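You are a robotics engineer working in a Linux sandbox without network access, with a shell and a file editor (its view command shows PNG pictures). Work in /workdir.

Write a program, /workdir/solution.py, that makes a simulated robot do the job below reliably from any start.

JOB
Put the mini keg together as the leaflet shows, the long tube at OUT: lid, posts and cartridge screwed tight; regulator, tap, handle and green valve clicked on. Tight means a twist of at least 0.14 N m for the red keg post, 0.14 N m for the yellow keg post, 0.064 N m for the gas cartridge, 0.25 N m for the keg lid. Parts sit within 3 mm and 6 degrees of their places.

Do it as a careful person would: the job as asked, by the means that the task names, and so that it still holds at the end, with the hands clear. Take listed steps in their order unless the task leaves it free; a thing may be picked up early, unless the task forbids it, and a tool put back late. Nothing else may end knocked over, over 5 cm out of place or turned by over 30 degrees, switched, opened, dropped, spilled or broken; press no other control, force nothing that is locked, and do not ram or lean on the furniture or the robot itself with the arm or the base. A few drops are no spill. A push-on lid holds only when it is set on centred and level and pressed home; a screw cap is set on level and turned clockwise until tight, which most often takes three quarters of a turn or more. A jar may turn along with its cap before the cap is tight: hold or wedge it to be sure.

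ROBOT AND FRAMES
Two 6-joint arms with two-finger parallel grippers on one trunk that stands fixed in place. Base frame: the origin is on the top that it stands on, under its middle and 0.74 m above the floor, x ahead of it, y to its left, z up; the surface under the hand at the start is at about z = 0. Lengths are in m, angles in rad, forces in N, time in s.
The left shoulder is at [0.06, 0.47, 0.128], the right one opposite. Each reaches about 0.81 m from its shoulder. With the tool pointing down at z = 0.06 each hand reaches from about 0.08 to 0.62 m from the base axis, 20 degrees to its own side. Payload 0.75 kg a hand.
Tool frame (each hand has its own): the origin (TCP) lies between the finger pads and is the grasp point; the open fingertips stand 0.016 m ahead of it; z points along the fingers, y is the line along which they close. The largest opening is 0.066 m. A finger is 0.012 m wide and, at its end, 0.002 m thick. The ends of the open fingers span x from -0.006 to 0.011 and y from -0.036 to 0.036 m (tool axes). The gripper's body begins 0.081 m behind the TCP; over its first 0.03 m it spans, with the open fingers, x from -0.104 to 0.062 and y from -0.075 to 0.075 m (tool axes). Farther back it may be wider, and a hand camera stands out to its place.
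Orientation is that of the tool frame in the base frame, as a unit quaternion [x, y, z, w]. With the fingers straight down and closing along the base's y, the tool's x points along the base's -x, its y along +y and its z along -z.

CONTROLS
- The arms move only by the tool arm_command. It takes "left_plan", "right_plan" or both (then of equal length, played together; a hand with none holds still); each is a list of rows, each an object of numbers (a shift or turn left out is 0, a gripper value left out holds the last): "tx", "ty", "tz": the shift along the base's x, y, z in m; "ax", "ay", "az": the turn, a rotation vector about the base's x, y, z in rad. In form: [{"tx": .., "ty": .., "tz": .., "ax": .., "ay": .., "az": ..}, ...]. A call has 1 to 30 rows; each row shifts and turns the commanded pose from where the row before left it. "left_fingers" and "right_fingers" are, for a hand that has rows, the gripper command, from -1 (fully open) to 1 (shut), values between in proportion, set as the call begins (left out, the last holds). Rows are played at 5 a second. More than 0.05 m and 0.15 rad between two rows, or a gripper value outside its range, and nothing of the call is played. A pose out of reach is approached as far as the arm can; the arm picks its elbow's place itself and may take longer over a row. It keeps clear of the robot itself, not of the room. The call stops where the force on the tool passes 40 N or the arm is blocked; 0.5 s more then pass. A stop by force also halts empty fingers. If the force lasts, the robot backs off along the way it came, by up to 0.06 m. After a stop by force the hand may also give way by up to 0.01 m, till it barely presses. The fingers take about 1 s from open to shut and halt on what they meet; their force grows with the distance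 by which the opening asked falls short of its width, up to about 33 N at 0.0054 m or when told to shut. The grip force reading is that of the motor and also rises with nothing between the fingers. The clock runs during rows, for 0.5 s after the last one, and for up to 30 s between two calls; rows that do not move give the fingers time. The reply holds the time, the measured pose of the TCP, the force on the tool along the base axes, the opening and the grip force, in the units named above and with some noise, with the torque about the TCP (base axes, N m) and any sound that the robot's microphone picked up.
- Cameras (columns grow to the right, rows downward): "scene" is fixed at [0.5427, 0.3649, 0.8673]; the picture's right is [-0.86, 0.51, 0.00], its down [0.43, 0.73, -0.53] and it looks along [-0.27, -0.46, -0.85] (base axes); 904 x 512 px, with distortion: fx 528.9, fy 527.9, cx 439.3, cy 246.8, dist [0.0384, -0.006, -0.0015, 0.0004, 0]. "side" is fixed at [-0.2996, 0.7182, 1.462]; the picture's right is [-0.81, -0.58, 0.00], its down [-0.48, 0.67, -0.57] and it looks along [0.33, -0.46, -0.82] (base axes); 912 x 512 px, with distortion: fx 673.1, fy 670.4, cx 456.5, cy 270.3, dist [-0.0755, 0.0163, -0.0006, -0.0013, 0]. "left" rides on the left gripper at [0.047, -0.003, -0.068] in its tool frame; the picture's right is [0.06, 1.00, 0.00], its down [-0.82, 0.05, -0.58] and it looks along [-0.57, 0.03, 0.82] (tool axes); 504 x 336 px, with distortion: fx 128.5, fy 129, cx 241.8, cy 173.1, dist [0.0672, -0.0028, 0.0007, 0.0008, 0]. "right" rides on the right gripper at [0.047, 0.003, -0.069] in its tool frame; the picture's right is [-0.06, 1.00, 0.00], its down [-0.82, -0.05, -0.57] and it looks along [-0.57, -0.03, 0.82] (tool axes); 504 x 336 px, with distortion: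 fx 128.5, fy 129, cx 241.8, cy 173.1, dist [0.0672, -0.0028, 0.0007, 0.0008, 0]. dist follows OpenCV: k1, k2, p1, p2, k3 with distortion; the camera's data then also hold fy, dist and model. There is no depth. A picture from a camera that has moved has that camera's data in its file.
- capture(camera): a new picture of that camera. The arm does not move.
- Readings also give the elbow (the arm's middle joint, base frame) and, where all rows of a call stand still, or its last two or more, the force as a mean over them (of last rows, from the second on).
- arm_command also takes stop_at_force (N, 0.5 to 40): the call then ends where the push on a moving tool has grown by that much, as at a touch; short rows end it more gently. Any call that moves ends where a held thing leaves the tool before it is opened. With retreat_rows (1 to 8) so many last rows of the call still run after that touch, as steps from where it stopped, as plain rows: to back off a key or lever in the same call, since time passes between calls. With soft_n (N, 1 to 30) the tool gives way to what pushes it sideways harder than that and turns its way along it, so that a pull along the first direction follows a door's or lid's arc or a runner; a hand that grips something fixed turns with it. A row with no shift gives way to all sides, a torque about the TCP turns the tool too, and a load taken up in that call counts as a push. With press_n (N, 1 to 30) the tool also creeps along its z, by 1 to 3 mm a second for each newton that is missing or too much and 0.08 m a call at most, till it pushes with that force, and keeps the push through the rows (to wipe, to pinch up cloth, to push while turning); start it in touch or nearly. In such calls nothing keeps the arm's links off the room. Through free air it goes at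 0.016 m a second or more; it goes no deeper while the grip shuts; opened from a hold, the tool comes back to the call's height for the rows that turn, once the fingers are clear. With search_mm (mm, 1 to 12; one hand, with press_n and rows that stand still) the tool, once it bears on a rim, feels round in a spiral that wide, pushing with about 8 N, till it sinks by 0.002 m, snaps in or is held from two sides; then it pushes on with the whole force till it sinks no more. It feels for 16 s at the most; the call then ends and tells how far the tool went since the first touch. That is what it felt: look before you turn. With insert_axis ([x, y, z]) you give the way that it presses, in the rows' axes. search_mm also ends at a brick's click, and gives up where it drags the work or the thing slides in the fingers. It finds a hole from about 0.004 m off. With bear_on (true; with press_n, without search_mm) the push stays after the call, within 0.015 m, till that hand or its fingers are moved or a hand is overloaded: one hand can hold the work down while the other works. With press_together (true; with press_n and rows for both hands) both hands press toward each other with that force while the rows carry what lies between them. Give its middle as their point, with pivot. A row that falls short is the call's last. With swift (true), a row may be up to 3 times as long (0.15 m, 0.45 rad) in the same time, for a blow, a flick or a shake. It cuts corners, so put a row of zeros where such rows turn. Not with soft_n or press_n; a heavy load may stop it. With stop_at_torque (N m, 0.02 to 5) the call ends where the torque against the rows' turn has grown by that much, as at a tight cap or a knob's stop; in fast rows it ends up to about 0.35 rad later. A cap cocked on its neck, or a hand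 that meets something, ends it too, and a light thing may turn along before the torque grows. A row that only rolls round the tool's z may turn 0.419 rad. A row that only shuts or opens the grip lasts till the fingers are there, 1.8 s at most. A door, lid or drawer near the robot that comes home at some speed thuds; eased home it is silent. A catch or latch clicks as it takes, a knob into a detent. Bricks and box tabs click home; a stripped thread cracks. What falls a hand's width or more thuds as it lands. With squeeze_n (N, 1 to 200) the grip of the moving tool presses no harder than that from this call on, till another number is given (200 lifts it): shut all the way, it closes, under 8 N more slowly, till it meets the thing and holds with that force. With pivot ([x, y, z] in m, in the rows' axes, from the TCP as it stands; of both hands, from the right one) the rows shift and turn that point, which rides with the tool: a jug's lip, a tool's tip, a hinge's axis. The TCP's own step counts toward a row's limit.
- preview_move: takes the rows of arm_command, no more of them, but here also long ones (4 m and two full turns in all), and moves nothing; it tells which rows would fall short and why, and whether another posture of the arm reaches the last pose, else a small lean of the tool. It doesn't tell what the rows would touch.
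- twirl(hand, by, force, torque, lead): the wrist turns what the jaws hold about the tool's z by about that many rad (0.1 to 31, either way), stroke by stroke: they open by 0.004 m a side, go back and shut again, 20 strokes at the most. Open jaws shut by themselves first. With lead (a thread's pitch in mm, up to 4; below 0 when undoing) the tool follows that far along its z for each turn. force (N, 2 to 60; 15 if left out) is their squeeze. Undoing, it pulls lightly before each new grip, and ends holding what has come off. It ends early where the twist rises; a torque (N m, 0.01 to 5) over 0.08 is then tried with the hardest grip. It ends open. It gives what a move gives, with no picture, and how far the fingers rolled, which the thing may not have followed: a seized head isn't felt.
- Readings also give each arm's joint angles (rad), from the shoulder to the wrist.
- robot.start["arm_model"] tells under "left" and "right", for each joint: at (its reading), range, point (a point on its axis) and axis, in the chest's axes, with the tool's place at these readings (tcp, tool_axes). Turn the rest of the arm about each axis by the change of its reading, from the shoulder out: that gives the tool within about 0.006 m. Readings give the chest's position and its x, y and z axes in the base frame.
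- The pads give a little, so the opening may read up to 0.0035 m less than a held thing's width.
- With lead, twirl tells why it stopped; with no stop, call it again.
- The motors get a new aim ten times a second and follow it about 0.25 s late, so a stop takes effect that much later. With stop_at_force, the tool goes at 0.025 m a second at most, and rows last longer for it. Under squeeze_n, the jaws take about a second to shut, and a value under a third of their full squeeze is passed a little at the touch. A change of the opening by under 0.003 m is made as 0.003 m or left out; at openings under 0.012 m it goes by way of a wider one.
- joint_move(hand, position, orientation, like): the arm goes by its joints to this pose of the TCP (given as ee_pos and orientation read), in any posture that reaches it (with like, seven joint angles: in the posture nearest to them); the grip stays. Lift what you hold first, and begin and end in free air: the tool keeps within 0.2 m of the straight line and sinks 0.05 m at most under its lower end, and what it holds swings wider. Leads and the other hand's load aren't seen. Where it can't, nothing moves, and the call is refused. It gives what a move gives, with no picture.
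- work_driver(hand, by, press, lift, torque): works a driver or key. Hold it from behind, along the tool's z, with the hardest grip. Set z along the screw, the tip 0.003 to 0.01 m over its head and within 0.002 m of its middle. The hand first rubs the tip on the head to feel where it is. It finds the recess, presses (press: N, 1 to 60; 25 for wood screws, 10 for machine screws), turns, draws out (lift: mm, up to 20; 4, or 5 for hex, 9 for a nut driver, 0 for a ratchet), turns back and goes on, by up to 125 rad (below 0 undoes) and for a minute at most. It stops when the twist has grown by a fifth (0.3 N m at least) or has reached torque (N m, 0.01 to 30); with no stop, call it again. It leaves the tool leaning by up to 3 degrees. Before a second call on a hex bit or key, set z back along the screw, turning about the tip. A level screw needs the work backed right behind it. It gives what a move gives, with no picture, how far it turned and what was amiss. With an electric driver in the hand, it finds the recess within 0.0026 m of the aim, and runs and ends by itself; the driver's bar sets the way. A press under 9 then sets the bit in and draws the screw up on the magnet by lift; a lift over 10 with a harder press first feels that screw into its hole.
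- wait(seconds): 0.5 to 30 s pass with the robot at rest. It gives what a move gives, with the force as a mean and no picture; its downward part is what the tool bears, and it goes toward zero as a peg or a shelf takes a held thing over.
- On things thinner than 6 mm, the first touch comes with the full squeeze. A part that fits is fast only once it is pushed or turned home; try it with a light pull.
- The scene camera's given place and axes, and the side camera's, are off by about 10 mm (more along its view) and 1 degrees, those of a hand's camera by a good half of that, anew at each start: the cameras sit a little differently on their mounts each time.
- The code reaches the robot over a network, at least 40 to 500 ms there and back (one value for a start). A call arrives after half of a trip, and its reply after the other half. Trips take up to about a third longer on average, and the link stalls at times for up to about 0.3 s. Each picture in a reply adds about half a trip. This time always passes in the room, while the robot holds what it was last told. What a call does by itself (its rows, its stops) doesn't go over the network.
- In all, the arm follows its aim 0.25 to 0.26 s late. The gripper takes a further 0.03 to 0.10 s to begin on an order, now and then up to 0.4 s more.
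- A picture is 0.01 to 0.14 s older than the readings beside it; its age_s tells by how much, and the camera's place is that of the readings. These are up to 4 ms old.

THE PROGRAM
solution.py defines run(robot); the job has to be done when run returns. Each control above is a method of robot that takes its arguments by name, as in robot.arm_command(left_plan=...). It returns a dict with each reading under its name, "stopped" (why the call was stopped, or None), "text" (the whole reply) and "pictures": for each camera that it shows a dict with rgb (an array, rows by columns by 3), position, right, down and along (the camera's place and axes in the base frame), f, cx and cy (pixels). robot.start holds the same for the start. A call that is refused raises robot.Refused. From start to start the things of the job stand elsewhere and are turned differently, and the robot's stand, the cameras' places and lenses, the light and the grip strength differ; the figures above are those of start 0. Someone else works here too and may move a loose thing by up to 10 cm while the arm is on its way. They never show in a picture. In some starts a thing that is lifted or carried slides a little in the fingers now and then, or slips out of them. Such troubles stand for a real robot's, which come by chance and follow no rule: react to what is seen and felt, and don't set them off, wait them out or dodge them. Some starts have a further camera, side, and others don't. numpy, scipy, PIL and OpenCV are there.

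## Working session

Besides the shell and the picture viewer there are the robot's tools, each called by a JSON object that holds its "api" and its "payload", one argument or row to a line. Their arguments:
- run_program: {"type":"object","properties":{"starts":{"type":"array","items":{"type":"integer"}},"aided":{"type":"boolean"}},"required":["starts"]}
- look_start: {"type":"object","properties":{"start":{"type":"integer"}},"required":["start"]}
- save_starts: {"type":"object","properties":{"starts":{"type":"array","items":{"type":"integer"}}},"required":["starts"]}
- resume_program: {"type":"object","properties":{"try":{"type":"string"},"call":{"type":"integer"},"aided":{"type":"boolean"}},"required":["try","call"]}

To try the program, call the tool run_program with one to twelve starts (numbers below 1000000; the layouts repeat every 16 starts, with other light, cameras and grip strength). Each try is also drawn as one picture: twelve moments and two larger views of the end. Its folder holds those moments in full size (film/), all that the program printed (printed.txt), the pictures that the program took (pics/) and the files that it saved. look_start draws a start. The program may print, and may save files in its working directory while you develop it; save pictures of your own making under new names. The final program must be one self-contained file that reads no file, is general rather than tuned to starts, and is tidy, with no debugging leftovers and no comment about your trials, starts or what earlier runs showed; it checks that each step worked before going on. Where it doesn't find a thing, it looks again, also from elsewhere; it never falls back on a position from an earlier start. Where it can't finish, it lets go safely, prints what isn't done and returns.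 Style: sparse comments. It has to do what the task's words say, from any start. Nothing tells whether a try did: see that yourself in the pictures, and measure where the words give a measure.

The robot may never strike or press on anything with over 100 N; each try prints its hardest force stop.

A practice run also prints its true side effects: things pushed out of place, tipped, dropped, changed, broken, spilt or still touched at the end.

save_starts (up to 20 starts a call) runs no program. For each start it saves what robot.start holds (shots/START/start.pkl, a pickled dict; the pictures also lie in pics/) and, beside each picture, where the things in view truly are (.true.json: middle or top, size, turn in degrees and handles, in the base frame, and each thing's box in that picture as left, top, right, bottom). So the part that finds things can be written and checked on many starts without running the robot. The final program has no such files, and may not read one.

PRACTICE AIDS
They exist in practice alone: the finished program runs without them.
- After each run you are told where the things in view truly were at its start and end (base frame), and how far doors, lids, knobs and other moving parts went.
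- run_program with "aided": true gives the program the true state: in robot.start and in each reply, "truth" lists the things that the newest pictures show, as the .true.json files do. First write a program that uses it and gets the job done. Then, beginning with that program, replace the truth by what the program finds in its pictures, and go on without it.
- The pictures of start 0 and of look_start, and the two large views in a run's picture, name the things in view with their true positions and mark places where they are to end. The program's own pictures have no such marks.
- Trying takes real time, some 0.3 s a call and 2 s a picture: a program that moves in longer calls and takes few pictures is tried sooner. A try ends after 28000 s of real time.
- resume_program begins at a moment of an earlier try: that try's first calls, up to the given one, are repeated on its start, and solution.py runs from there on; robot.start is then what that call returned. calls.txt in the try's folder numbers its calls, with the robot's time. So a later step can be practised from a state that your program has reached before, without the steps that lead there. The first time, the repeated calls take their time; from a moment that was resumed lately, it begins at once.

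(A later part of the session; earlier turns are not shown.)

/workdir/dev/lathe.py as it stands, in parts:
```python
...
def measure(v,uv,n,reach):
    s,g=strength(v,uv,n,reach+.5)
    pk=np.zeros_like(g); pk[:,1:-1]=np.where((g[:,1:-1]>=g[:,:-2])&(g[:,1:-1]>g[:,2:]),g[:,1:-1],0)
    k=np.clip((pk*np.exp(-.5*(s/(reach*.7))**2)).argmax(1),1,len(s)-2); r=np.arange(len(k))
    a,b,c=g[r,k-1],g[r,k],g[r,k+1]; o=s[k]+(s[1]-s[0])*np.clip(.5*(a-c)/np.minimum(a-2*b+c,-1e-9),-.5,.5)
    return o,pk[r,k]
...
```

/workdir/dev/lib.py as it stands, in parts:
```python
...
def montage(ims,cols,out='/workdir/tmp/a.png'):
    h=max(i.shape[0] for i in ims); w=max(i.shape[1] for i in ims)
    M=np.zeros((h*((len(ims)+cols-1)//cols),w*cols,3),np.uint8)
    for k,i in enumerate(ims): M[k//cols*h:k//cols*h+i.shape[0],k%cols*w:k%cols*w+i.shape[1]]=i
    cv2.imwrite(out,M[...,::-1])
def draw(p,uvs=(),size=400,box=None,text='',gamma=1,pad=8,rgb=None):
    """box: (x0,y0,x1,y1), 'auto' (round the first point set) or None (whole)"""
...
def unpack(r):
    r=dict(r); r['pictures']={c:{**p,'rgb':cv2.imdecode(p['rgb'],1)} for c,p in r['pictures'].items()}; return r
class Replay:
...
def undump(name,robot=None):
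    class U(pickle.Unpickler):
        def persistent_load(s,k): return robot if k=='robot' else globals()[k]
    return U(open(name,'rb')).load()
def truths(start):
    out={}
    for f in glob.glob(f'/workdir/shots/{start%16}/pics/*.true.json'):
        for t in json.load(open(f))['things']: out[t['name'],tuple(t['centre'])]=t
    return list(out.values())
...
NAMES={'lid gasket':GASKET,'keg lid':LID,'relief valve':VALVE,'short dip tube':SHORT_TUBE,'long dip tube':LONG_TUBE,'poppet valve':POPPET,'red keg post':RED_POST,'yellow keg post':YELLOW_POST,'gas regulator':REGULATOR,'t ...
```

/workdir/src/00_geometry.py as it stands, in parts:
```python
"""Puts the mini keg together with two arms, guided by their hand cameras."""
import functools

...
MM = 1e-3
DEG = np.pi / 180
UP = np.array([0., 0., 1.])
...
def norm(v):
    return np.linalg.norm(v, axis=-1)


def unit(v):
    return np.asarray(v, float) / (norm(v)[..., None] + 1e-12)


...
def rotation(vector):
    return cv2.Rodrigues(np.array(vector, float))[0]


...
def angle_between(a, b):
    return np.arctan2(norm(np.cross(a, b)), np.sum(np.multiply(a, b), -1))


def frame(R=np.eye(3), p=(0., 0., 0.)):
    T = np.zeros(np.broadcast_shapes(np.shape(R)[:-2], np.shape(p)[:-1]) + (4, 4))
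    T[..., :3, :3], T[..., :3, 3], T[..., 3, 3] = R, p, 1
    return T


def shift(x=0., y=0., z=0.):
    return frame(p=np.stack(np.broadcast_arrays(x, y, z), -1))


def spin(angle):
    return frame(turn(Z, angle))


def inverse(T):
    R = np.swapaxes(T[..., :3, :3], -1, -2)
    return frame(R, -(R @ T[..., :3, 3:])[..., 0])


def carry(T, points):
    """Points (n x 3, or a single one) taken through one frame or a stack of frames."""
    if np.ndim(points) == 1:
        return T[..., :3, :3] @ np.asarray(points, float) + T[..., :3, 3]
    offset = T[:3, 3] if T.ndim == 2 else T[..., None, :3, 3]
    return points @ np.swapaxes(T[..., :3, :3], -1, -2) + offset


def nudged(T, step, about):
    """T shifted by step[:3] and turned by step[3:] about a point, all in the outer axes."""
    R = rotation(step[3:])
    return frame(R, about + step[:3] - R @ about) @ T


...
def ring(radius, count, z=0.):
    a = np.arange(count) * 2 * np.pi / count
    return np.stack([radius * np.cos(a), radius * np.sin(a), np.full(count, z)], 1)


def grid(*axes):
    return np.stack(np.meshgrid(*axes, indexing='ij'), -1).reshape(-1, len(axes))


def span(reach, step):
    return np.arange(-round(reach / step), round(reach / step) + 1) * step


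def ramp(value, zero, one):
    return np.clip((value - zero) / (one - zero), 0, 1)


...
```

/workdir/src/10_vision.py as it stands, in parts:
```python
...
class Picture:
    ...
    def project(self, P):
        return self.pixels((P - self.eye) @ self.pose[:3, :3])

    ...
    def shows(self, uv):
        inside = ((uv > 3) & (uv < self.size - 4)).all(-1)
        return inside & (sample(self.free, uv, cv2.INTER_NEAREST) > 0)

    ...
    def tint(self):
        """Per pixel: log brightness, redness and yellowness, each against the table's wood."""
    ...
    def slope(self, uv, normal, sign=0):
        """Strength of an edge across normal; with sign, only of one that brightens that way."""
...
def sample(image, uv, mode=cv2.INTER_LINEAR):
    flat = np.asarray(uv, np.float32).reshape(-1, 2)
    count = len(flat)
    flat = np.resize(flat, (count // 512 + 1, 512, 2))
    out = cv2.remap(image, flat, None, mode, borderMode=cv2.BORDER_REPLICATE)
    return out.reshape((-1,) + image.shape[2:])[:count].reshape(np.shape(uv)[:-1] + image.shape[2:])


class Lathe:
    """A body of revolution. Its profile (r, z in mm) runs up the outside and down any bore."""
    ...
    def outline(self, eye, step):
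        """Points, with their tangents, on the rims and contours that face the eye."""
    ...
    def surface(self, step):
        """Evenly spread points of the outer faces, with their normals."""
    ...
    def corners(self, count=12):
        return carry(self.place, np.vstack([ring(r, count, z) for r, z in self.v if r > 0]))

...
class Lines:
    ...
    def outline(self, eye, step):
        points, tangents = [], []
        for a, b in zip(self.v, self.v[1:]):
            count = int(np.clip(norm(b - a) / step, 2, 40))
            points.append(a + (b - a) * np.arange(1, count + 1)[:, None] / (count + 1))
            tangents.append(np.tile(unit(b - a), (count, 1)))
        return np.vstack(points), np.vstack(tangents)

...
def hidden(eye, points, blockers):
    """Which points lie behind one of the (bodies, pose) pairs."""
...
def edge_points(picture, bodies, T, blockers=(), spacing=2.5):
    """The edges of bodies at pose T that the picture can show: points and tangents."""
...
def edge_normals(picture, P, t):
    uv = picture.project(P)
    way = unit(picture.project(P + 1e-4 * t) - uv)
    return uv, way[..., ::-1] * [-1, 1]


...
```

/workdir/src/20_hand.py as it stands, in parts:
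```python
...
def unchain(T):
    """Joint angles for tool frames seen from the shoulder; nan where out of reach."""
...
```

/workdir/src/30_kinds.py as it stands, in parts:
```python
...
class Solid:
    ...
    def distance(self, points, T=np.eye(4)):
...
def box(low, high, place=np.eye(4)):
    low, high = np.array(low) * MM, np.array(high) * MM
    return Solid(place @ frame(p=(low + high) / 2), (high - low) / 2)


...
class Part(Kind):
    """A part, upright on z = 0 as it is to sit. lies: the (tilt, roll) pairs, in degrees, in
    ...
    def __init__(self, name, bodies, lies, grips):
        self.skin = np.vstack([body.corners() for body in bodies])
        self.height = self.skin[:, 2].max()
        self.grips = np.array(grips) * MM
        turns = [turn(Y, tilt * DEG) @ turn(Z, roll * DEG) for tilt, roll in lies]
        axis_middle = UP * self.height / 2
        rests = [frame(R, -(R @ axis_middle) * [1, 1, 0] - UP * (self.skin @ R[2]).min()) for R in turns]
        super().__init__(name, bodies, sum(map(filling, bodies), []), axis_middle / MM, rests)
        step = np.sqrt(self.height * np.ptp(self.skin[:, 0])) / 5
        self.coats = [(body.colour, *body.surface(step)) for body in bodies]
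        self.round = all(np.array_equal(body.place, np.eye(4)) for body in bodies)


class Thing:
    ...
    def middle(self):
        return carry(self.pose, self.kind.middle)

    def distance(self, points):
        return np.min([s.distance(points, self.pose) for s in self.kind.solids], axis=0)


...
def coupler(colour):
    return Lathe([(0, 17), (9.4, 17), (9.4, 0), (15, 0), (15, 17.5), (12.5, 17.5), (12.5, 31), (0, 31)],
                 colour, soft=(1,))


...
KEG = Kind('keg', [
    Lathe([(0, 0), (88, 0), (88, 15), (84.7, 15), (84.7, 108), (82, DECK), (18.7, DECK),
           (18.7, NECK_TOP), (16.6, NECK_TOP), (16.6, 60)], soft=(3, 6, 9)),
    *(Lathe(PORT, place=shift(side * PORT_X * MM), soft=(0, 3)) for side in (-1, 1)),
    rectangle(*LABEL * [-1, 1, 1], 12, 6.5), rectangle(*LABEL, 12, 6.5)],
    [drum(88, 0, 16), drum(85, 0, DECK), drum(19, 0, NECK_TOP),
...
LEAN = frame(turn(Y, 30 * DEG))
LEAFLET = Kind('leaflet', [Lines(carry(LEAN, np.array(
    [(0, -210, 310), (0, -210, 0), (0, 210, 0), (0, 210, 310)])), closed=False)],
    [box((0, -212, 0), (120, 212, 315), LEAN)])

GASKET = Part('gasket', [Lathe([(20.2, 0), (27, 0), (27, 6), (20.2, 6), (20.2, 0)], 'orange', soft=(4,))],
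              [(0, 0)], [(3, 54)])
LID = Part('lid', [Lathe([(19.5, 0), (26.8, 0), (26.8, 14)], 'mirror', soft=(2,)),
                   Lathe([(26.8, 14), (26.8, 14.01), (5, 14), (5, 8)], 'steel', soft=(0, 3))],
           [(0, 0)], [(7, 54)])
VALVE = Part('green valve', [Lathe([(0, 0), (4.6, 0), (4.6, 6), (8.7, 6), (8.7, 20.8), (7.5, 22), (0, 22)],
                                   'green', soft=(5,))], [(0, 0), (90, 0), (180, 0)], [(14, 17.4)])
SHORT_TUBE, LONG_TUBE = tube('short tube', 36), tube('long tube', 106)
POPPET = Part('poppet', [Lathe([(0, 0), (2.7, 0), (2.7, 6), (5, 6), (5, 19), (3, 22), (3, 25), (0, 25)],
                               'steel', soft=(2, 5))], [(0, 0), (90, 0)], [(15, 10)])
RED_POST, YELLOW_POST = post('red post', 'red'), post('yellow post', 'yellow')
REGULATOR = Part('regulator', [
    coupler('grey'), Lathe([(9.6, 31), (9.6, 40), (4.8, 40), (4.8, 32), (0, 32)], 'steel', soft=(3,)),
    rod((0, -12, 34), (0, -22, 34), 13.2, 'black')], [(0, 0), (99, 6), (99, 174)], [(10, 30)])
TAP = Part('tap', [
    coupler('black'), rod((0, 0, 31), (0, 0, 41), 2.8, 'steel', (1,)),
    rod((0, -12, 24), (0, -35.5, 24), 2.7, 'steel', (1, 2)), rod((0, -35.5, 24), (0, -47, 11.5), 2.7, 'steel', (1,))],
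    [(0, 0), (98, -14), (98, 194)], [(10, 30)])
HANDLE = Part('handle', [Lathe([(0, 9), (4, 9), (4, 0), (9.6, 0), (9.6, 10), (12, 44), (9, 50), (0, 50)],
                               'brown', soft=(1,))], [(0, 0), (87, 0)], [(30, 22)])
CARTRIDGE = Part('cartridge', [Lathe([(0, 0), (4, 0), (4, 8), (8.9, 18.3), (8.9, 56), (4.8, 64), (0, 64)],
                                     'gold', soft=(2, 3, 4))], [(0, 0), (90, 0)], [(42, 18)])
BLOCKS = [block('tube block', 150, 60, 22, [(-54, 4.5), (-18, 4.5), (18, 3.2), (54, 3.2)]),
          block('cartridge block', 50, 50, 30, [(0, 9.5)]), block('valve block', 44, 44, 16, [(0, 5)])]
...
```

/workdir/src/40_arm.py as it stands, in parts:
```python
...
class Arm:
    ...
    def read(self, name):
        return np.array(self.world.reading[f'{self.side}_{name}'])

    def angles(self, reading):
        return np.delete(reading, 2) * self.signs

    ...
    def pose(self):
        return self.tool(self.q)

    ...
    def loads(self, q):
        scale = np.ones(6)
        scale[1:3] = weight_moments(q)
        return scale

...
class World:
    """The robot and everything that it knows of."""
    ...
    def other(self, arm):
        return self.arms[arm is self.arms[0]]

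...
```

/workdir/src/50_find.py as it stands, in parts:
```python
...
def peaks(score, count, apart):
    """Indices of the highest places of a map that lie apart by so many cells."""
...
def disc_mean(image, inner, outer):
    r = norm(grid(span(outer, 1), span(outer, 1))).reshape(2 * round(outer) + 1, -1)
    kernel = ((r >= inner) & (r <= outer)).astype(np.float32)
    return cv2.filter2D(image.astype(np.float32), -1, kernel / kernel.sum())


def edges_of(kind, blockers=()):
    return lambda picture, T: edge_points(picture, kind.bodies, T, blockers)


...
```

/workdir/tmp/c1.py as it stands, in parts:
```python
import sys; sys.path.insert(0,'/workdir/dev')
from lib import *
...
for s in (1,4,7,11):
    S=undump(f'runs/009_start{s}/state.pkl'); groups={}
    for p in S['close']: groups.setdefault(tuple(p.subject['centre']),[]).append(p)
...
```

View /workdir/tmp/a.png

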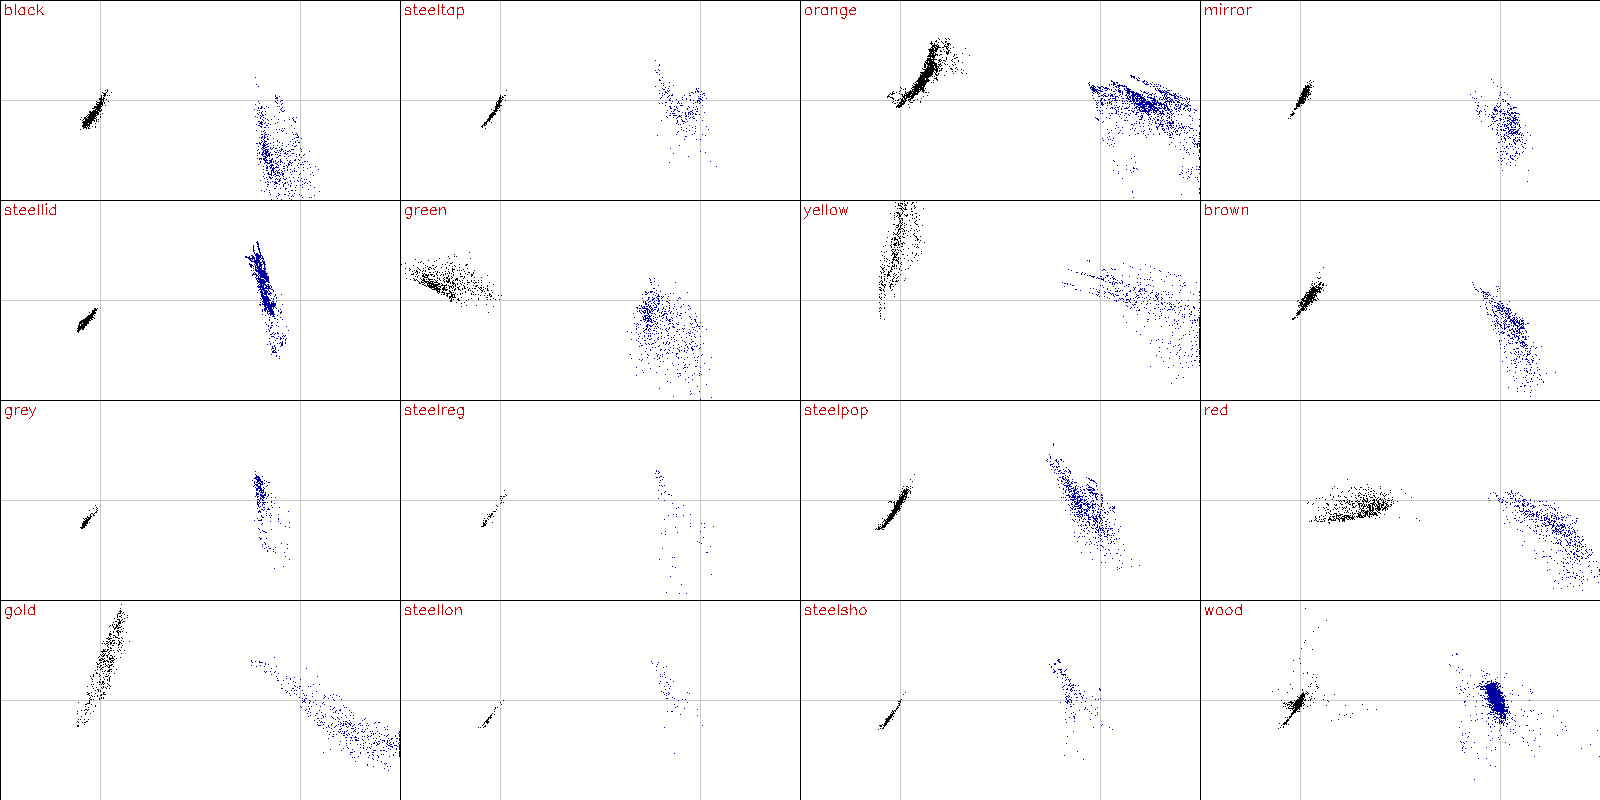

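```bash
cd /workdir; python3 - <<'E'
s=open('src/30_kinds.py').read()
s=s.replace('''        super().__init__(name, bodies, sum(map(filling, bodies), []), axis_middle / MM, rests)
        step = np.sqrt(self.height * np.ptp(self.skin[:, 0])) / 5
        self.coats = [(body.colour, *body.surface(step)) for body in bodies]
''','''        super().__init__(name, bodies, sum(map(filling, bodies), []), axis_middle / MM, rests)
        step = np.sqrt(self.height * np.ptp(self.skin[:, 0])) / 4.5
        self.coats = [(body.colour, *body.surface(step / (1 + (body.colour == 'steel'))))
                      for body in bodies]
''')
s=s.replace('''    [box((0, -212, 0), (120, 212, 315), LEAN)])
''','''    [box((0, -212, 0), (120, 212, 315), LEAN)])
''')
s=s.replace('''POPPET = Part('poppet', [Lathe([(0, 0), (2.7, 0), (2.7, 6), (5, 6), (5, 19), (3, 22), (3, 25), (0, 25)],
                               'steel', soft=(2, 5))], [(0, 0), (90, 0)], [(15, 10)])''','''POPPET = Part('poppet', [Lathe([(0, 0), (2.7, 0), (2.7, 6), (5, 6), (5, 17)], 'mirror', soft=(2, 4)),
                         Lathe([(5, 17), (5, 19), (3, 22), (3, 25), (0, 25)], 'steel', soft=(0, 2))],
              [(0, 0), (90, 0)], [(15, 10)])''')
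s=s.replace("Lathe([(26.8, 14), (26.8, 14.01), (5, 14), (5, 8)], 'steel', soft=(0, 3))","Lathe([(26.8, 14), (5, 14), (5, 8)], 'steel', soft=(2,))")
s=s.replace("coupler('grey')","coupler('steel')")
s+='''PARTS = [GASKET, LID, VALVE, SHORT_TUBE, LONG_TUBE, POPPET, POPPET, RED_POST, YELLOW_POST, REGULATOR, TAP,
         HANDLE, CARTRIDGE]
'''
open('src/30_kinds.py','w').write(s)
E
cat > src/55_parts.py <<'E'
# ---------------------------------------------------------------- telling the parts apart

CELL = 0.0025
VIEW_SLACK = (0.4 * MM, 0.003)


def likeness(colour, tint):
    """How well tints fit a material, from 0 to 1. A mirror shows the wood, but darker."""
    light, red, yellow = np.moveaxis(tint, -1, 0)
    warm, hue = red + yellow, red - 0.6 * yellow
    limits = {
        'steel': [(warm, -0.12, -0.35), (np.abs(hue), 0.25, 0.12), (light, -1.1, -0.6)],
        'black': [(light, -0.3, -0.8), (warm, 0.05, -0.2)],
        'mirror': [(light, 0, -0.3), (np.abs(hue), 0.15, 0.08)],
        'green': [(hue, -0.15, -0.4), (red, -0.15, -0.35)],
        'yellow': [(hue, -0.08, -0.25), (red, -0.45, -0.3)],
        'gold': [(hue, -0.03, -0.15), (red, -0.4, -0.25)],
        'red': [(hue, 0.25, 0.45)],
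        'orange': [(red, 0.08, 0.22), (hue, 0.02, 0.08), (hue, 0.55, 0.4)],
        'brown': [(hue, 0.03, 0.08), (hue, 0.35, 0.25), (light, 0.1, -0.2)]}
    return np.prod([ramp(*limit) for limit in limits[colour]], axis=0)


def blockers_of(things):
    return [(thing.kind.bodies, thing.pose) for thing in things if thing.kind.bodies]


def best_views(pictures, point, blockers, count):
    """The nearest pictures that show a point and its surroundings."""
    around = point + ring(0.012, 5)
    showing = [p for p in pictures if p.shows(p.project(around)).sum() > 3]
    showing.sort(key=lambda p: norm(p.eye - point))
    return list(itertools.islice((p for p in showing if hidden(p.eye, around, blockers).sum() < 2), count))


class Ground:
    """A patch of a level surface, and the pictures' views of it past the keg."""

    def __init__(self, pictures, low, high, level=0., keg=None):
        self.xs, self.ys = (np.arange(a, b, CELL) for a, b in zip(low, high))
        self.pictures, self.level, self.masks = pictures, level, []
        for picture in pictures:
            mask = picture.free.copy()
            if keg:
                uv = picture.project(carry(keg.pose, KEG.bodies[0].corners(24)))
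                cv2.fillConvexPoly(mask, cv2.convexHull(uv.round().astype(np.int32)), 0)
            self.masks.append(cv2.erode(mask, np.ones((3, 3), np.uint8), borderValue=0))

    def chart(self, height, measure):
        """The mean over the pictures of a measure of tint, at a height above each cell."""
        cells = grid(self.xs, self.ys, [self.level + height]).reshape(len(self.xs), -1, 3)
        total = weights = 0.
        for picture, mask in zip(self.pictures, self.masks):
            uv = picture.project(cells.astype(np.float32))
            weight = sample(mask, uv, cv2.INTER_NEAREST) / (norm(cells - picture.eye) / 0.3) ** 3
            total, weights = total + weight * measure(sample(picture.tint(), uv)), weights + weight
        return total / (weights + 0.15)

    def places(self, score, count, apart):
        return [np.array([self.xs[i], self.ys[j], self.level])
                for i, j in peaks(score, count, int(apart / CELL)) if score[i, j] > 0.08]


def colour_score(kind, poses, pictures, blockers):
    """For a stack of poses: how well the part's colours show on it, and not around it."""
    sums = np.zeros((4, len(poses)))
    for picture in pictures:
        for colour, points, normals in kind.coats:
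            P, N = carry(poses, points), normals @ np.swapaxes(poses[:, :3, :3], 1, 2)
            facing = (unit(picture.eye - P) * N).sum(-1) / (4 if colour == 'mirror' else 1)
            seen = ~hidden(picture.eye, P[len(P) // 2], blockers) / norm(picture.eye - P)
            rim = unit((P - P.mean(1, keepdims=True)) - 0.5 * unit(picture.eye - P) * 0)
            ray = unit(P - picture.eye)
            side = N - ray * (N * ray).sum(-1, keepdims=True)
            for k, (where, weight) in enumerate(((P, np.maximum(facing, 0)),
                                                 (P + unit(side) * 0.005, (norm(side) > 0.9) * (colour != 'mirror')))):
                uv = picture.project(where)
                weight = weight * seen * picture.shows(uv)
                sums[2 * k] += (weight * likeness(colour, sample(picture.tint(), uv))).sum(1)
                sums[2 * k + 1] += weight.sum(1)
    return sums[0] / (sums[1] + 1) - 0.6 * sums[2] / (sums[3] + 1)


def fit_resting(kind, T, pictures, blockers, reaches=(3, 2, 1.5), loose=1.):
    upright = abs(T[2, 2]) > 0.95
    tilt = 0.004 if upright else 0.05 * loose
    doubt = np.array([0.006, 0.006, 0.002 * loose, tilt, tilt, 0.2])
    return Fit(pictures, edges_of(kind, blockers), T, kind.middle, doubt, reaches, slack=VIEW_SLACK)


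class Guess(Thing):
    """A part's likeliest pose near a place, for one way of resting."""

    def __init__(self, kind, rest, place, pictures, blockers):
        upright = kind.round and abs(rest[2, 2]) > 0.95
        reach = 0.004 if kind.round else 0.01
        x, y, yaw = grid(span(reach, reach / 2), span(reach, reach / 2),
                         [0] if upright else np.arange(24) * 15 * DEG).T
        poses = frame(p=place) @ shift(x, y) @ spin(yaw) @ rest
        views = best_views(pictures, carry(poses[len(poses) // 2], kind.middle), blockers, 4)
        self.kind, self.pose, self.score = kind, poses[0], 0.
        if not views:
            return
        colours = colour_score(kind, poses, views[:3], blockers)
        starts = [colours.argmax(), (colours - (np.cos(yaw - yaw[colours.argmax()]) > 0)).argmax()]
        for k in starts[:1 if upright else 2] if colours.max() > 0.15 else ():
            fit = fit_resting(kind, poses[k], views, blockers)
            colour = colour_score(kind, fit.pose[None], views, blockers)[0]
            score = np.sqrt(max(colour, 0) * fit.score) * (1 - 0.25 / len(views) ** 2)
            if score > self.score:
                self.pose, self.score, self.detail = fit.pose, score, (colour, fit.score)


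def guesses_for(kind, ground, blockers, count=3):
    colour, points, _ = max((c for c in kind.coats if c[0] != 'mirror'), key=lambda c: len(c[1]))
    found, charts = [], {}
    for rest in kind.rests:
        P = carry(rest, points)
        height = round(np.percentile(P[:, 2], 75) / 0.004) * 0.004
        if height not in charts:
            charts[height] = ground.chart(height, lambda tint: likeness(colour, tint))
        r = norm(P[:, :2] - P[:, :2].mean(0)) / CELL
        inner, outer = (r.min(), r.max()) if kind is GASKET else (0, np.percentile(r, 70))
        score = disc_mean(charts[height], inner, outer) - disc_mean(charts[height], r.max() + 1, r.max() + 4)
        found += [Guess(kind, rest, place, ground.pictures, blockers)
                  for place in ground.places(score, count + 3 * (colour == 'steel'), 0.015)]
    return found


def overlap(a, b):
    """Whether two things would lie in each other."""
    core = carry(a.pose, np.linspace(0.15, 0.85, 5)[:, None] * 2 * a.kind.middle)
    return GASKET not in (a.kind, b.kind) and b.distance(core).min() < 2 * MM


def find_parts(kinds, ground, known, least=0.3):
    """The best fitting parts, as many of each kind as kinds holds, each in a place of its own."""
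    wanted, found, blockers = list(kinds), [], blockers_of(known)
    guesses = sum((guesses_for(kind, ground, blockers) for kind in dict.fromkeys(kinds)), [])
    ground.guesses = guesses
    for guess in sorted(guesses, key=lambda guess: -guess.score):
        others = found + [thing for thing in known if not hasattr(thing.kind, 'holes')]
        if guess.score > least and guess.kind in wanted and not any(
                overlap(guess, other) or other in found and overlap(other, guess) for other in others):
            wanted.remove(guess.kind)
            found.append(guess)
    return found


def edge_score(kind, poses, pictures):
    total, count = 0., 5.
    for picture in pictures:
        eye = carry(inverse(poses[0]), picture.eye)
        P, t = kind.bodies[0].outline(eye, max(norm(kind.solids[0].half) / 8, 0.006))
        uv, normal = edge_normals(picture, carry(poses, P), t @ np.swapaxes(poses[:, :3, :3], 1, 2))
        seen = picture.shows(uv)
        strength = np.max([picture.slope(uv + k * normal, normal) for k in (-1.5, 0, 1.5)], axis=0)
        total, count = total + (np.minimum(strength, 0.25) * seen).sum(1), count + seen.sum(1)
    return total / count


def fit_flat(kind, T, pictures, blockers, reaches=(4, 3, 2)):
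    doubt = np.array([0.01, 0.01, 0.002, 0.002, 0.002, 0.1])
    return Fit(pictures, edges_of(kind, blockers), T, kind.middle, doubt, reaches, slack=VIEW_SLACK)


def find_block(kind, ground, known, parts):
    """A block, by the edges of its top round a dark hole or a standing part."""
    light = ground.chart(kind.middle[2], lambda tint: np.clip(tint[..., 0], -1, 0.4))
    dark = disc_mean(light, 5, 7) - disc_mean(light, 0, 1) - 2 * np.abs(disc_mean(light, 5, 7) - 0.25)
    places = ground.places(dark + 0.5, 8, 0.02) + [p.pose[:3, 3] * [1, 1, 0] for p in parts if p.pose[2, 2] > 0.95]
    blockers, tried = blockers_of(known), []
    for place in places:
        views = best_views(ground.pictures, place + kind.middle, blockers, 4)
        turns = frame(p=place) @ spin(np.arange(120) * 3 * DEG)
        poses = np.vstack([turns @ shift(-hole[0, 3]) for hole in kind.holes[:2]])
        if views and not any(thing.distance(place + UP * 0.005) < 0 for thing in known):
            scores = edge_score(kind, poses, views)
            tried.append((scores.max(), poses[scores.argmax()], views))
    fits = [fit_flat(kind, T, views, blockers) for _, T, views in sorted(tried, key=lambda t: -t[0])[:3]]
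    best = max(fits, key=lambda fit: fit.score, default=None)
    if best:
        thing = Thing(kind, best.pose)
        thing.score = best.score
        return thing


def find_leaflet(pictures, keg):
    x, y, yaw = grid(np.arange(0.38, 0.64, 0.008), np.arange(-0.26, 0.1, 0.012), span(12, 4) * DEG).T
    poses = shift(x, y) @ spin(yaw)
    face = np.vstack([grid([0], span(200, 50), [12]), grid([0], [-198, 198], [60, 120])]) * MM
    beside = np.vstack([grid([-12], span(200, 50), [0]), grid([-5], [-235, 235], [0, 10])]) * MM
    score = 0.
    for picture in pictures:
        for points, sign in ((carry(LEAN, face), 1), (beside, -1)):
            uv = picture.project(carry(poses, points))
            white = likeness('steel', sample(picture.tint(), uv))
            score = score + sign * ((white - 0.5) * picture.shows(uv)).sum(1)
    T = poses[score.argmax()]
    return fit_flat(LEAFLET, T, pictures, blockers_of([keg]), (8, 5, 3, 2))
E
sed -i 's/^import functools/import functools\nimport itertools/' src/00_geometry.py
cat > tmp/d1.py <<'E'
import sys; sys.path.insert(0,'/workdir/dev')
from lib import *
for s in map(int,sys.argv[1:]):
    S=undump(f'runs/009_start{s}/state.pkl'); t0=time.time(); keg=S['keg']; pics=S['pics']
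    f=find_leaflet(pics,keg); leaf=Thing(LEAFLET,f.pose); print(s,'leaf',f.pose[:3,3],f.score,time.time()-t0)
    G=Ground(pics,WORK_LOW,WORK_HIGH,keg=keg); known=[S['w'].things[0],keg,leaf]
    known[0].kind.bodies=[]
    parts=find_parts(PARTS,G,known,0.1); print(time.time()-t0)
    bl=[]
    for k in BLOCKS: bl.append(find_block(k,G,known+bl,parts))
    print(time.time()-t0)
    for p in parts+bl:
        tr=[t for t in truths(s) if NAMES.get(t['name']) is p.kind]
        t=min(tr,key=lambda t:norm(p.middle-t['centre'])) if tr else None
        alt=[g.score for g in G.guesses if g.kind is p.kind and norm(g.middle-p.middle)>.02]
        print(f'{p.kind.name:16}{p.score:.2f} alt {max(alt,default=0):.2f}',np.round(getattr(p,'detail',0),2),((p.middle-t['centre'])*1e3).round(0) if t else p.middle,'tilt',round(angle_between(p.pose[:3,2],UP)/DEG),t and t['tilt'])
    montage([draw(p,[np.vstack([p.project(edge_points(p,t.kind.bodies,t.pose,spacing=3)[0]) for t in parts+bl+[leaf]])],756) for p in [pics[i] for i in (1,3,7,8)]],2)
E
python3 tmp/d1.py 1 4 > tmp/s1.txt & python3 tmp/d1.py 11 7 > tmp/s2.txt; wait; cat tmp/s1.txt tmp/s2.txt
```

```text
1 leaf [ 0.5356 -0.1525  0.0067] 0.7109865155479156 0.44188857078552246
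15.26686406135559
16.156963348388672
gasket          0.81 alt 0.46 [0.94 0.73] [0. 2. 2.] tilt 0 0
lid             0.80 alt 0.43 [0.97 0.68] [0. 2. 1.] tilt 0 0
red post        0.75 alt 0.22 [0.83 0.69] [-2.  1. -0.] tilt 89 90
short tube      0.69 alt 0.35 [0.76 0.65] [-1.  1. -1.] tilt 0 0
green valve     0.66 alt 0.00 [0.89 0.5 ] [-0.  2.  1.] tilt 91 90
poppet          0.64 alt 0.58 [0.74 0.59] [-2.  1. -1.] tilt 0 0
long tube       0.64 alt 0.37 [0.7  0.62] [-0.  1. -4.] tilt 0 0
yellow post     0.64 alt 0.20 [0.76 0.55] [-1.  1.  1.] tilt 90 90
handle          0.63 alt 0.22 [0.72 0.57] [-1. -1.  0.] tilt 87 87
cartridge       0.59 alt 0.31 [0.59 0.6 ] [-2.  2. -2.] tilt 0 0
poppet          0.58 alt 0.64 [0.58 0.59] [-2.  0. -1.] tilt 0 0
regulator       0.53 alt 0.33 [0.65 0.45] [-2.  4.  2.] tilt 99 99
tap             0.42 alt 0.27 [0.55 0.33] [-10. -10.   4.] tilt 97 98
tube block      0.75 alt 0.00 0 [0.4557 0.068  0.02  ] tilt 0 None
cartridge block 0.67 alt 0.00 0 [0.3231 0.1145 0.0282] tilt 0 None
valve block     0.77 alt 0.00 0 [ 0.4777 -0.2985  0.0175] tilt 0 None
4 leaf [ 0.4752 -0.1481  0.0076] 0.6755437016738456 0.3542153835296631
14.309809923171997
15.202469110488892
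lid             0.79 alt 0.42 [0.97 0.66] [-6.  2.  1.] tilt 0 0
short tube      0.72 alt 0.37 [0.82 0.64] [-5.  0.  1.] tilt 0 0
handle          0.72 alt 0.36 [0.86 0.63] [-6.  2.  1.] tilt 87 87
red post        0.65 alt 0.00 [0.78 0.56] [-5.  0.  0.] tilt 0 0
poppet          0.64 alt 0.61 [0.65 0.64] [-6.  0.  0.] tilt 0 0
yellow post     0.62 alt 0.32 [0.7  0.56] [-5.  1.  2.] tilt 90 90
poppet          0.61 alt 0.64 [0.69 0.55] [-6.  1.  1.] tilt 0 0
green valve     0.60 alt 0.00 [0.76 0.49] [-7.  2.  2.] tilt 0 90
long tube       0.59 alt 0.32 [0.69 0.51] [-6. -0. -4.] tilt 0 0
regulator       0.48 alt 0.35 [0.67 0.35] [-7. -3.  3.] tilt 98 99
gasket          0.46 alt 0.41 [0.51 0.43] [-23. 407.  -1.] tilt 0 0
tap             0.36 alt 0.28 [0.37 0.37] [ 5. 13.  5.] tilt 98 98
cartridge       0.27 alt 0.39 [0.3  0.25] [280.  -4.  -0.] tilt 90 90
tube block      0.72 alt 0.00 0 [0.4117 0.0072 0.0246] tilt 0 None
cartridge block 0.75 alt 0.00 0 [0.2134 0.1003 0.0304] tilt 0 None
valve block     0.71 alt 0.00 0 [ 0.4214 -0.2498  0.0198] tilt 0 None
11 leaf [ 0.4911 -0.0588  0.0061] 0.5401571269157012 0.4152333736419678
14.797065496444702
15.681474924087524
lid             0.85 alt 0.40 [0.99 0.75] [2. 2. 2.] tilt 0 0
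long tube       0.70 alt 0.30 [0.77 0.65] [-1.  1. -3.] tilt 0 0
gasket          0.68 alt 0.42 [0.83 0.58] [3. 2. 2.] tilt 0 0
red post        0.68 alt 0.00 [0.78 0.61] [-1.  2.  1.] tilt 90 90
yellow post     0.65 alt 0.21 [0.74 0.59] [1. 1. 2.] tilt 0 0
green valve     0.60 alt 0.00 [0.87 0.43] [3. 2. 1.] tilt 90 90
short tube      0.59 alt 0.37 [0.67 0.54] [-0.  1. -1.] tilt 0 0
cartridge       0.56 alt 0.30 [0.55 0.59] [-2.  1. -1.] tilt 0 0
poppet          0.55 alt 0.47 [0.59 0.52] [-0.  2.  1.] tilt 0 0
handle          0.51 alt 0.23 [0.67 0.4 ] [ 0. -0. -2.] tilt 88 87
poppet          0.47 alt 0.55 [0.74 0.3 ] [ 27. 153.  -9.] tilt 89 0
regulator       0.46 alt 0.30 [0.64 0.34] [4. 0. 0.] tilt 96 99
tap             0.32 alt 0.29 [0.36 0.28] [19. -3.  2.] tilt 97 98
tube block      0.67 alt 0.00 0 [-0.  1. 11.] tilt 0 0
cartridge block 0.60 alt 0.00 0 [0.1777 0.1535 0.0297] tilt 0 None
valve block     0.64 alt 0.00 0 [2. 2. 9.] tilt 0 0
7 leaf [ 0.4906 -0.0579  0.0064] 0.4938875592473676 0.3550395965576172
13.908749103546143
14.842560529708862
short tube      0.79 alt 0.29 [0.91 0.71] [-1.  2.  1.] tilt 0 0
lid             0.75 alt 0.37 [0.98 0.59] [3. 3. 1.] tilt 0 0
cartridge       0.74 alt 0.34 [0.81 0.7 ] [-1. -0. -0.] tilt 90 90
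gasket          0.71 alt 0.43 [0.82 0.63] [1. 0. 0.] tilt 0 0
long tube       0.70 alt 0.29 [0.8  0.64] [-1.  2. -2.] tilt 0 0
yellow post     0.66 alt 0.28 [0.78 0.58] [ 0. -0.  1.] tilt 89 90
red post        0.64 alt 0.00 [0.82 0.52] [-1.  1. -0.] tilt 89 90
green valve     0.64 alt 0.11 [0.85 0.49] [0. 6. 1.] tilt 0 90
handle          0.59 alt 0.17 [0.79 0.45] [3. 2. 1.] tilt 86 87
poppet          0.55 alt 0.46 [0.68 0.46] [3. 3. 0.] tilt 0 0
poppet          0.46 alt 0.55 [0.7  0.33] [-181.  124.   -9.] tilt 90 0
tap             0.41 alt 0.22 [0.52 0.33] [-13.  -2.   4.] tilt 96 98
regulator       0.41 alt 0.30 [0.67 0.26] [-11.   1.  10.] tilt 0 99
tube block      0.82 alt 0.00 0 [-2.  2. 11.] tilt 0 0
cartridge block 0.86 alt 0.00 0 [-1.  1. 14.] tilt 0 0
valve block     0.64 alt 0.00 0 [ 0.4298 -0.1973  0.0183] tilt 0 None
```

```bash
cd /workdir; cat > tmp/f1.py <<'E'
import sys; sys.path.insert(0,'/workdir/dev')
from lib import *
for s in (1,4,7,11):
    R=Replay(f'runs/009_start{s}'); w=World(R); rec={'left':[],'right':[]}; A={a.side:a for a in w.arms}; known={'left':False,'right':False}
    for name,k,r in R.T[1:]:
        if name=='joint_move' and 'refused' not in r:
            a=A[k['hand']]; qq=np.array(k['orientation']); a.aim=frame(rotation(unit(qq[:3])*2*np.arctan2(norm(qq[:3]),qq[3])),k['position']); known[a.side]=True; w.reading=r
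        if name=='arm_command':
            side='left' if 'left_plan' in k else 'right'; a=A[side]; qs=[]
            for row in k[side+'_plan']:
                a.aim=nudged(a.aim,np.array(list(row.values())),a.aim[:3,3]); qs.append(unchain(frame(p=-a.shoulder)@a.aim))
            q0=a.q; w.reading=r
            if len(qs)>5 and norm(qs[-1]-qs[-3])<1e-6 and known[side]:
                qs=np.array(qs); d=qs[-1]-qs[-6]
                rec[side].append((qs[-1],a.q,d,a.loads(a.q)))
    for side,v in rec.items():
        aim,q,d,L=map(np.array,zip(*v)); out=[]
        for j in range(6):
            m=np.abs(d[:,j])>.02; sg=np.sign(d[m,j]); y=(aim-q)[m,j]*1e3
            Xm=np.c_[L[m,j],L[m,j]*sg] if j not in(1,2) else np.c_[L[m,j],L[m,j]*sg,np.ones(m.sum()),sg]
            c=np.linalg.lstsq(Xm,y,rcond=None)[0]; out.append(f"j{j} {c.round(1)} ±{(y-Xm@c).std():.1f}")
        print(s,side,len(v),' | '.join(out))
    print('   loads',L[:,1].min(),L[:,1].max(),L[:,2].min(),L[:,2].max())
E
python3 tmp/f1.py
```

```text
1 left 28 j0 [0.4 3.5] ±2.2 | j1 [-3.1  1.2  5.6  4.5] ±4.2 | j2 [  31.1  -26.6 -139.5  123.3] ±5.9 | j3 [0.9 5.6] ±5.1 | j4 [-3.8  3.4] ±5.3 | j5 [-0.8  2.3] ±5.6
1 right 38 j0 [-2.4  1.8] ±3.2 | j1 [-3.2  1.3  4.6  5. ] ±3.3 | j2 [  1.3  -1.9 -15.5  14.2] ±4.6 | j3 [-0.7  3.9] ±3.8 | j4 [1.5 2.9] ±4.1 | j5 [-2.7  1.8] ±4.2
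   loads 2.0914402721229597 9.000816567935935 2.308981528132944 4.554640718520653
4 left 25 j0 [0.4 2.9] ±1.7 | j1 [ -0.7   0.5 -11.7   8.5] ±2.6 | j2 [-11.5   0.   42.9   6. ] ±5.3 | j3 [-1.   4.6] ±3.7 | j4 [-1.9  2.4] ±5.1 | j5 [0.5 3.2] ±4.2
4 right 34 j0 [-0.7  3.2] ±6.1 | j1 [-1.9 -0.  -2.2  9.7] ±2.8 | j2 [-2.4  2.   5.8  0.4] ±6.4 | j3 [0.3 5.3] ±13.5 | j4 [-2.5  4.1] ±7.7 | j5 [7.5 6.3] ±15.2
   loads 1.3172119826654698 9.488065007804511 3.0448687994055743 4.641906491870439
7 left 32 j0 [-0.3  1.2] ±2.8 | j1 [ -4.    3.7  15.9 -13.5] ±4.1 | j2 [  2.4  -2.8 -25.2  20.5] ±5.7 | j3 [-0.7  3.7] ±4.5 | j4 [0.4 3. ] ±4.3 | j5 [-0.8  2.4] ±5.2
7 right 36 j0 [-0.5  4.4] ±2.5 | j1 [-2.3  1.2  0.2  2.9] ±3.3 | j2 [-2.7  0.3  5.4  4.2] ±3.4 | j3 [-0.4  5.5] ±4.4 | j4 [-1.1  2.5] ±3.3 | j5 [0.5 2.5] ±4.5
   loads 2.1270610438816875 9.451950628407456 2.348185711273293 4.6680726527912935
11 left 28 j0 [-0.6  1.9] ±2.5 | j1 [-2.1  0.4 -3.   8.3] ±3.5 | j2 [-4.4  3.2 16.7 -8.1] ±6.2 | j3 [-1.6  2.7] ±3.6 | j4 [-4.6  2.7] ±4.0 | j5 [-0.7  2.6] ±4.5
11 right 33 j0 [0.5 1.5] ±1.7 | j1 [-2.2  1.3 -1.   3.5] ±2.1 | j2 [-1.8  1.2 -0.5  2.1] ±2.4 | j3 [-0.8  2.6] ±3.8 | j4 [0.6 1.5] ±3.3 | j5 [2.4 2.3] ±4.1
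   loads 2.031063071542901 10.518994542618778 3.0800936289587737 4.576956937484366
```

```bash
cd /workdir; cat > tmp/f2.py <<'E'
import sys; sys.path.insert(0,'/workdir/dev')
from lib import *
for s in (4,11):
    R=Replay(f'runs/009_start{s}'); w=World(R); A={a.side:a for a in w.arms}; D={'left':[],'right':[]}; E=[]
    for n,(name,k,r) in enumerate(R.T[1:]):
        if name=='joint_move' and 'refused' not in r:
            a=A[k['hand']]; qq=np.array(k['orientation']); a.aim=frame(rotation(unit(qq[:3])*2*np.arctan2(norm(qq[:3]),qq[3])),k['position']); w.reading=r; print('jm',n,r['text'][:200])
        if name=='arm_command':
            side='left' if 'left_plan' in k else 'right'; a=A[side]
            for row in k[side+'_plan']: a.aim=nudged(a.aim,np.array(list(row.values())),a.aim[:3,3])
            w.reading=r; last=(n,len(k[side+'_plan']),r['text'])
        if name=='capture':
            a=A[k['camera']]; p=Picture(unpack(r)['pictures'][a.side]); pq=unchain(frame(p=-a.shoulder) @ p.pose @ inverse(a.told_mount))
            D[a.side].append(np.r_[pq-a.q,pq-a.angles(a.read('joint angles'))]*1e3)
            if s==4 and a.side=='right' and n>2: print(n,last[1],((unchain(frame(p=-a.shoulder)@a.aim)-pq)*1e3).round(0),pq.round(1))
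    for side,v in D.items(): print(s,side,np.mean(v,0).round(1),np.std(v,0).round(1))
print(last[2])
E
python3 tmp/f2.py | cut -c1-900
```

```text
jm 2 clock: 1.3
left_ee_pos: [0.3969, 0.4695, 0.2927]
left_orientation: [-0.001, 1.0, 0.002, -0.007]
left_wrist_force: [1.2, 0.3, 0.3]
left_torque: [-0.02, -0.01, -0.02]
left_opening: 0.066
left_grasp_forc
jm 4 clock: 3.5
left_ee_pos: [0.3263, 0.4228, 0.3116]
left_orientation: [0.086, 0.986, -0.013, 0.142]
left_wrist_force: [3.1, -0.3, 3.0]
left_torque: [0.02, 0.1, -0.01]
left_opening: 0.066
left_grasp_force
6 20 [ -5.  -6.   3.  10.   0. -13.] [ 0.6 -0.1  1.7  0.5  1.3 -1.2]
8 6 [  1.  -6. -13.  -2.   5.  -2.] [ 0.8 -0.   1.6  0.2  1.4 -0.9]
10 16 [-4. -7.  1. -7. -3. -9.] [ 1.2  0.1  1.6 -0.3  1.4 -1.9]
12 13 [ -0. -15.   1.  -6.  -0.   7.] [ 1.3  0.5  1.  -0.4  1.9 -0.9]
14 25 [  1. -25.   1.  -5.  -5.   7.] [ 1.3  0.1  1.4 -0.3  1.6  1.6]
16 14 [  3. -11.   1.  -5.  -5.  -4.] [ 1.5 -0.5  2.3 -0.7  0.8  1.1]
19 1 [  1.   5. -11.  -1.  -1.   3.] [ 0.6 -0.5  2.3  0.7  0.8  2. ]
21 10 [  3.  -1. -22.  -6.   5.   4.] [ 0.6 -0.   1.7  0.5  1.4  1.6]
23 23 [  1. -21.   7.  -2. -11.   0.] [ 1.  -0.4  2.1  0.   0.9 -0.1]
25 28 [ -6. -14.  -5.   3.   0. -16.] [ 1.4 -0.5  2.3 -0.7  0.8 -2.1]
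27 30 [ -7. -17.   8.  15.   0.  -5.] [ 0.6 -0.5  2.3  0.7  0.8 -1.2]
54 10 [  7. -13.   0.   1.   2.   9.] [ 0.7 -0.5  2.   0.2  1.7  1.1]
56 16 [-6. -9. -7. -4. -5. -3.] [ 0.3 -0.1  1.8 -0.2  1.6 -0.8]
58 19 [ -9. -16.  -4.   1.  -7. -13.] [ 0.3 -0.3  2.  -0.4  1.  -2.4]
60 9 [ -8.  -2. -18.   8.  -4. -11.] [ 0.7 -0.1  1.9 -0.2  0.8 -2.8]
62 7 [-13. -16.  -2.   8.   3. -15.] [ 0.9 -0.3  2.  -0.1  1.2 -2.6]
64 10 [ -4.  -1. -20.   4.   6. -11.] [ 1.4 -0.1  1.8 -0.1  1.2 -2.8]
83 11 [-2. -7.  3. -3.  1. -4.] [ 0.1 -0.   2.2 -0.1  1.2 -0.2]
85 25 [-7.  2. -3.  0.  1. -5.] [-0.2  0.1  2.   0.2  1.4 -2.8]
87 9 [-13. -17.   1.   6.   2.  -5.] [-0.4 -0.   2.3  0.4  1.2 -2.4]
89 23 [-1. -5.  1.  3. -1. -4.] [ 0.4 -0.   2.2  0.1  1.2  0.3]
91 25 [-4. -3.  4. -3. -4. -2.] [ 0.7  0.2  2.  -0.2  1.4  2.8]
93 15 [-3. -1.  4. -6. -5.  4.] [ 1.  -0.1  2.3 -0.5  1.1  2.3]
95 21 [ -3.   3.  -8. -10.   3.   6.] [ 0.5 -0.   2.3  0.2  0.6  2.4]
98 4 [ -2.  -4.   3.  12.  -6. -10.] [ 0.4 -0.   2.4  0.7  0.5 -1.3]
100 23 [-7. -5.  4.  3.  0. -1.] [ 0.2  0.4  1.9  0.8  1.2 -2.4]
102 27 [  5. -21.   8.   1.  -2.   5.] [ 0.7 -0.3  2.4  0.   1.2  0. ]
104 28 [-9.  7. -1. -1. -4. -9.] [ 0.6 -0.3  2.5  0.1  1.2 -2.7]
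106 15 [-26. -16.  16.  10. -12.  22.] [ 0.4 -0.5  2.6  0.3  1.1 -1.9]
108 20 [-15.  -3. -11.  22. -14.  17.] [ 0.8  0.2  1.8 -0.4  0.7 -2.5]
111 4 [  6.  -9.   2. -21. -24.  64.] [ 0.6  0.2  1.9  0.1  0.5 -0.2]
113 4 [  4. -28.  10. -24. -18.  71.] [ 0.6  0.1  2.   0.1  0.5 -0.2]
115 28 [-10. -11.  -1.  10. -12.  25.] [ 0.9  0.4  1.4 -0.2  1.1 -2.2]
117 21 [ -0. -15.  27.  -7. -25.  53.] [ 1.6  0.1  1.9 -0.3  1.1 -1.2]
119 21 [ 14. -18.  16. -56. -25. 113.] [ 1.3 -0.3  2.5  0.1  0.4 -0.3]
121 21 [  6.   4. -11.  -4.   8.  57.] [ 1.8  0.1  2.1 -0.6  1.1  2. ]
123 25 [  9. -16.  26. -11. -19.  52.] [1.4 0.6 1.3 0.1 1.5 0.2]
126 9 [ -5. -15.  22.  10. -16.  38.] [ 1.4  0.6  1.2  0.1  1.5 -2.9]
4 left [ 1.7 -1.6  3.  -0.6 -0.4  1.9  1.8 -1.6  3.  -0.5 -0.4  1.9] [1.6 2.6 4.8 1.5 2.  2.2 1.6 2.6 5.  1.5 2.  2.2]
4 right [ 3.8  0.3 -0.6  0.2  0.3  4.   3.8  0.3 -0.6  0.2  0.3  4. ] [3.3 3.  4.2 2.1 1.6 3.7 3.6 3.2 4.4 2.2 1.6 3.7]
jm 2 clock: 1.6
left_ee_pos: [0.3408, 0.0891, 0.2428]
left_orientation: [0.004, 1.0, 0.006, -0.006]
left_wrist_force: [-1.3, 2.1, -2.6]
left_torque: [-0.13, -0.02, -0.03]
left_opening: 0.066
left_grasp_for
jm 4 clock: 5.9
left_ee_pos: [0.3265, 0.4232, 0.3126]
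left_orientation: [0.086, 0.986, -0.011, 0.142]
left_wrist_force: [3.0, -0.6, 2.7]
left_torque: [-0.02, 0.13, 0.02]
left_opening: 0.066
left_grasp_forc
11 left [-1.3  4.  -5.6  0.6  1.6 -0.8 -1.1  3.9 -5.7  0.6  1.6 -0.8] [1.7 3.6 6.7 1.2 3.6 2.6 1.8 3.7 6.6 1.2 3.7 2.6]
11 right [-3.3  1.  -0.   0.4  0.3 -3.1 -3.2  1.1 -0.1  0.5  0.2 -3.1] [3.1 3.1 4.6 3.4 2.4 5.2 3.  3.1 4.5 3.4 2.4 5.2]
clock: 424.9
left_ee_pos: [0.3263, 0.4214, 0.3103]
left_orientation: [0.087, 0.986, -0.013, 0.141]
left_wrist_force: [2.5, -1.0, 2.9]
left_torque: [0.04, 0.0, 0.03]
left_opening: 0.066
left_grasp_force: 0.0
left_joint angles: [0.18, -0.445, 0.0, 1.754, 0.002, 1.548, 0.003]
left_elbow: [-0.0139, 0.4833, 0.4239]
right_ee_pos: [0.3253, -0.4234, 0.3164]
right_orientation: [-0.086, 0.985, 0.009, 0.147]
right_wrist_force: [0.0, -0.1, 0.6]
right_torque: [0.02, 0.0, 0.01]
right_opening: 0.066
right_grasp_force: 0.1
right_joint angles: [0.18, -0.45, 0.0, 1.738, -0.009, 1.559, 0.003]
right_elbow: [-0.0159, -0.484, 0.4239]
left joints allow a turn about the tool's z of: [2.967, -2.967]
chest position: [0.0001, 0.0, 0.1281]
chest axes: [[1.0, 0.0, 0.0], [0.0, 1.0, 0.0], [0.0, 0.0, 1.0]]
```

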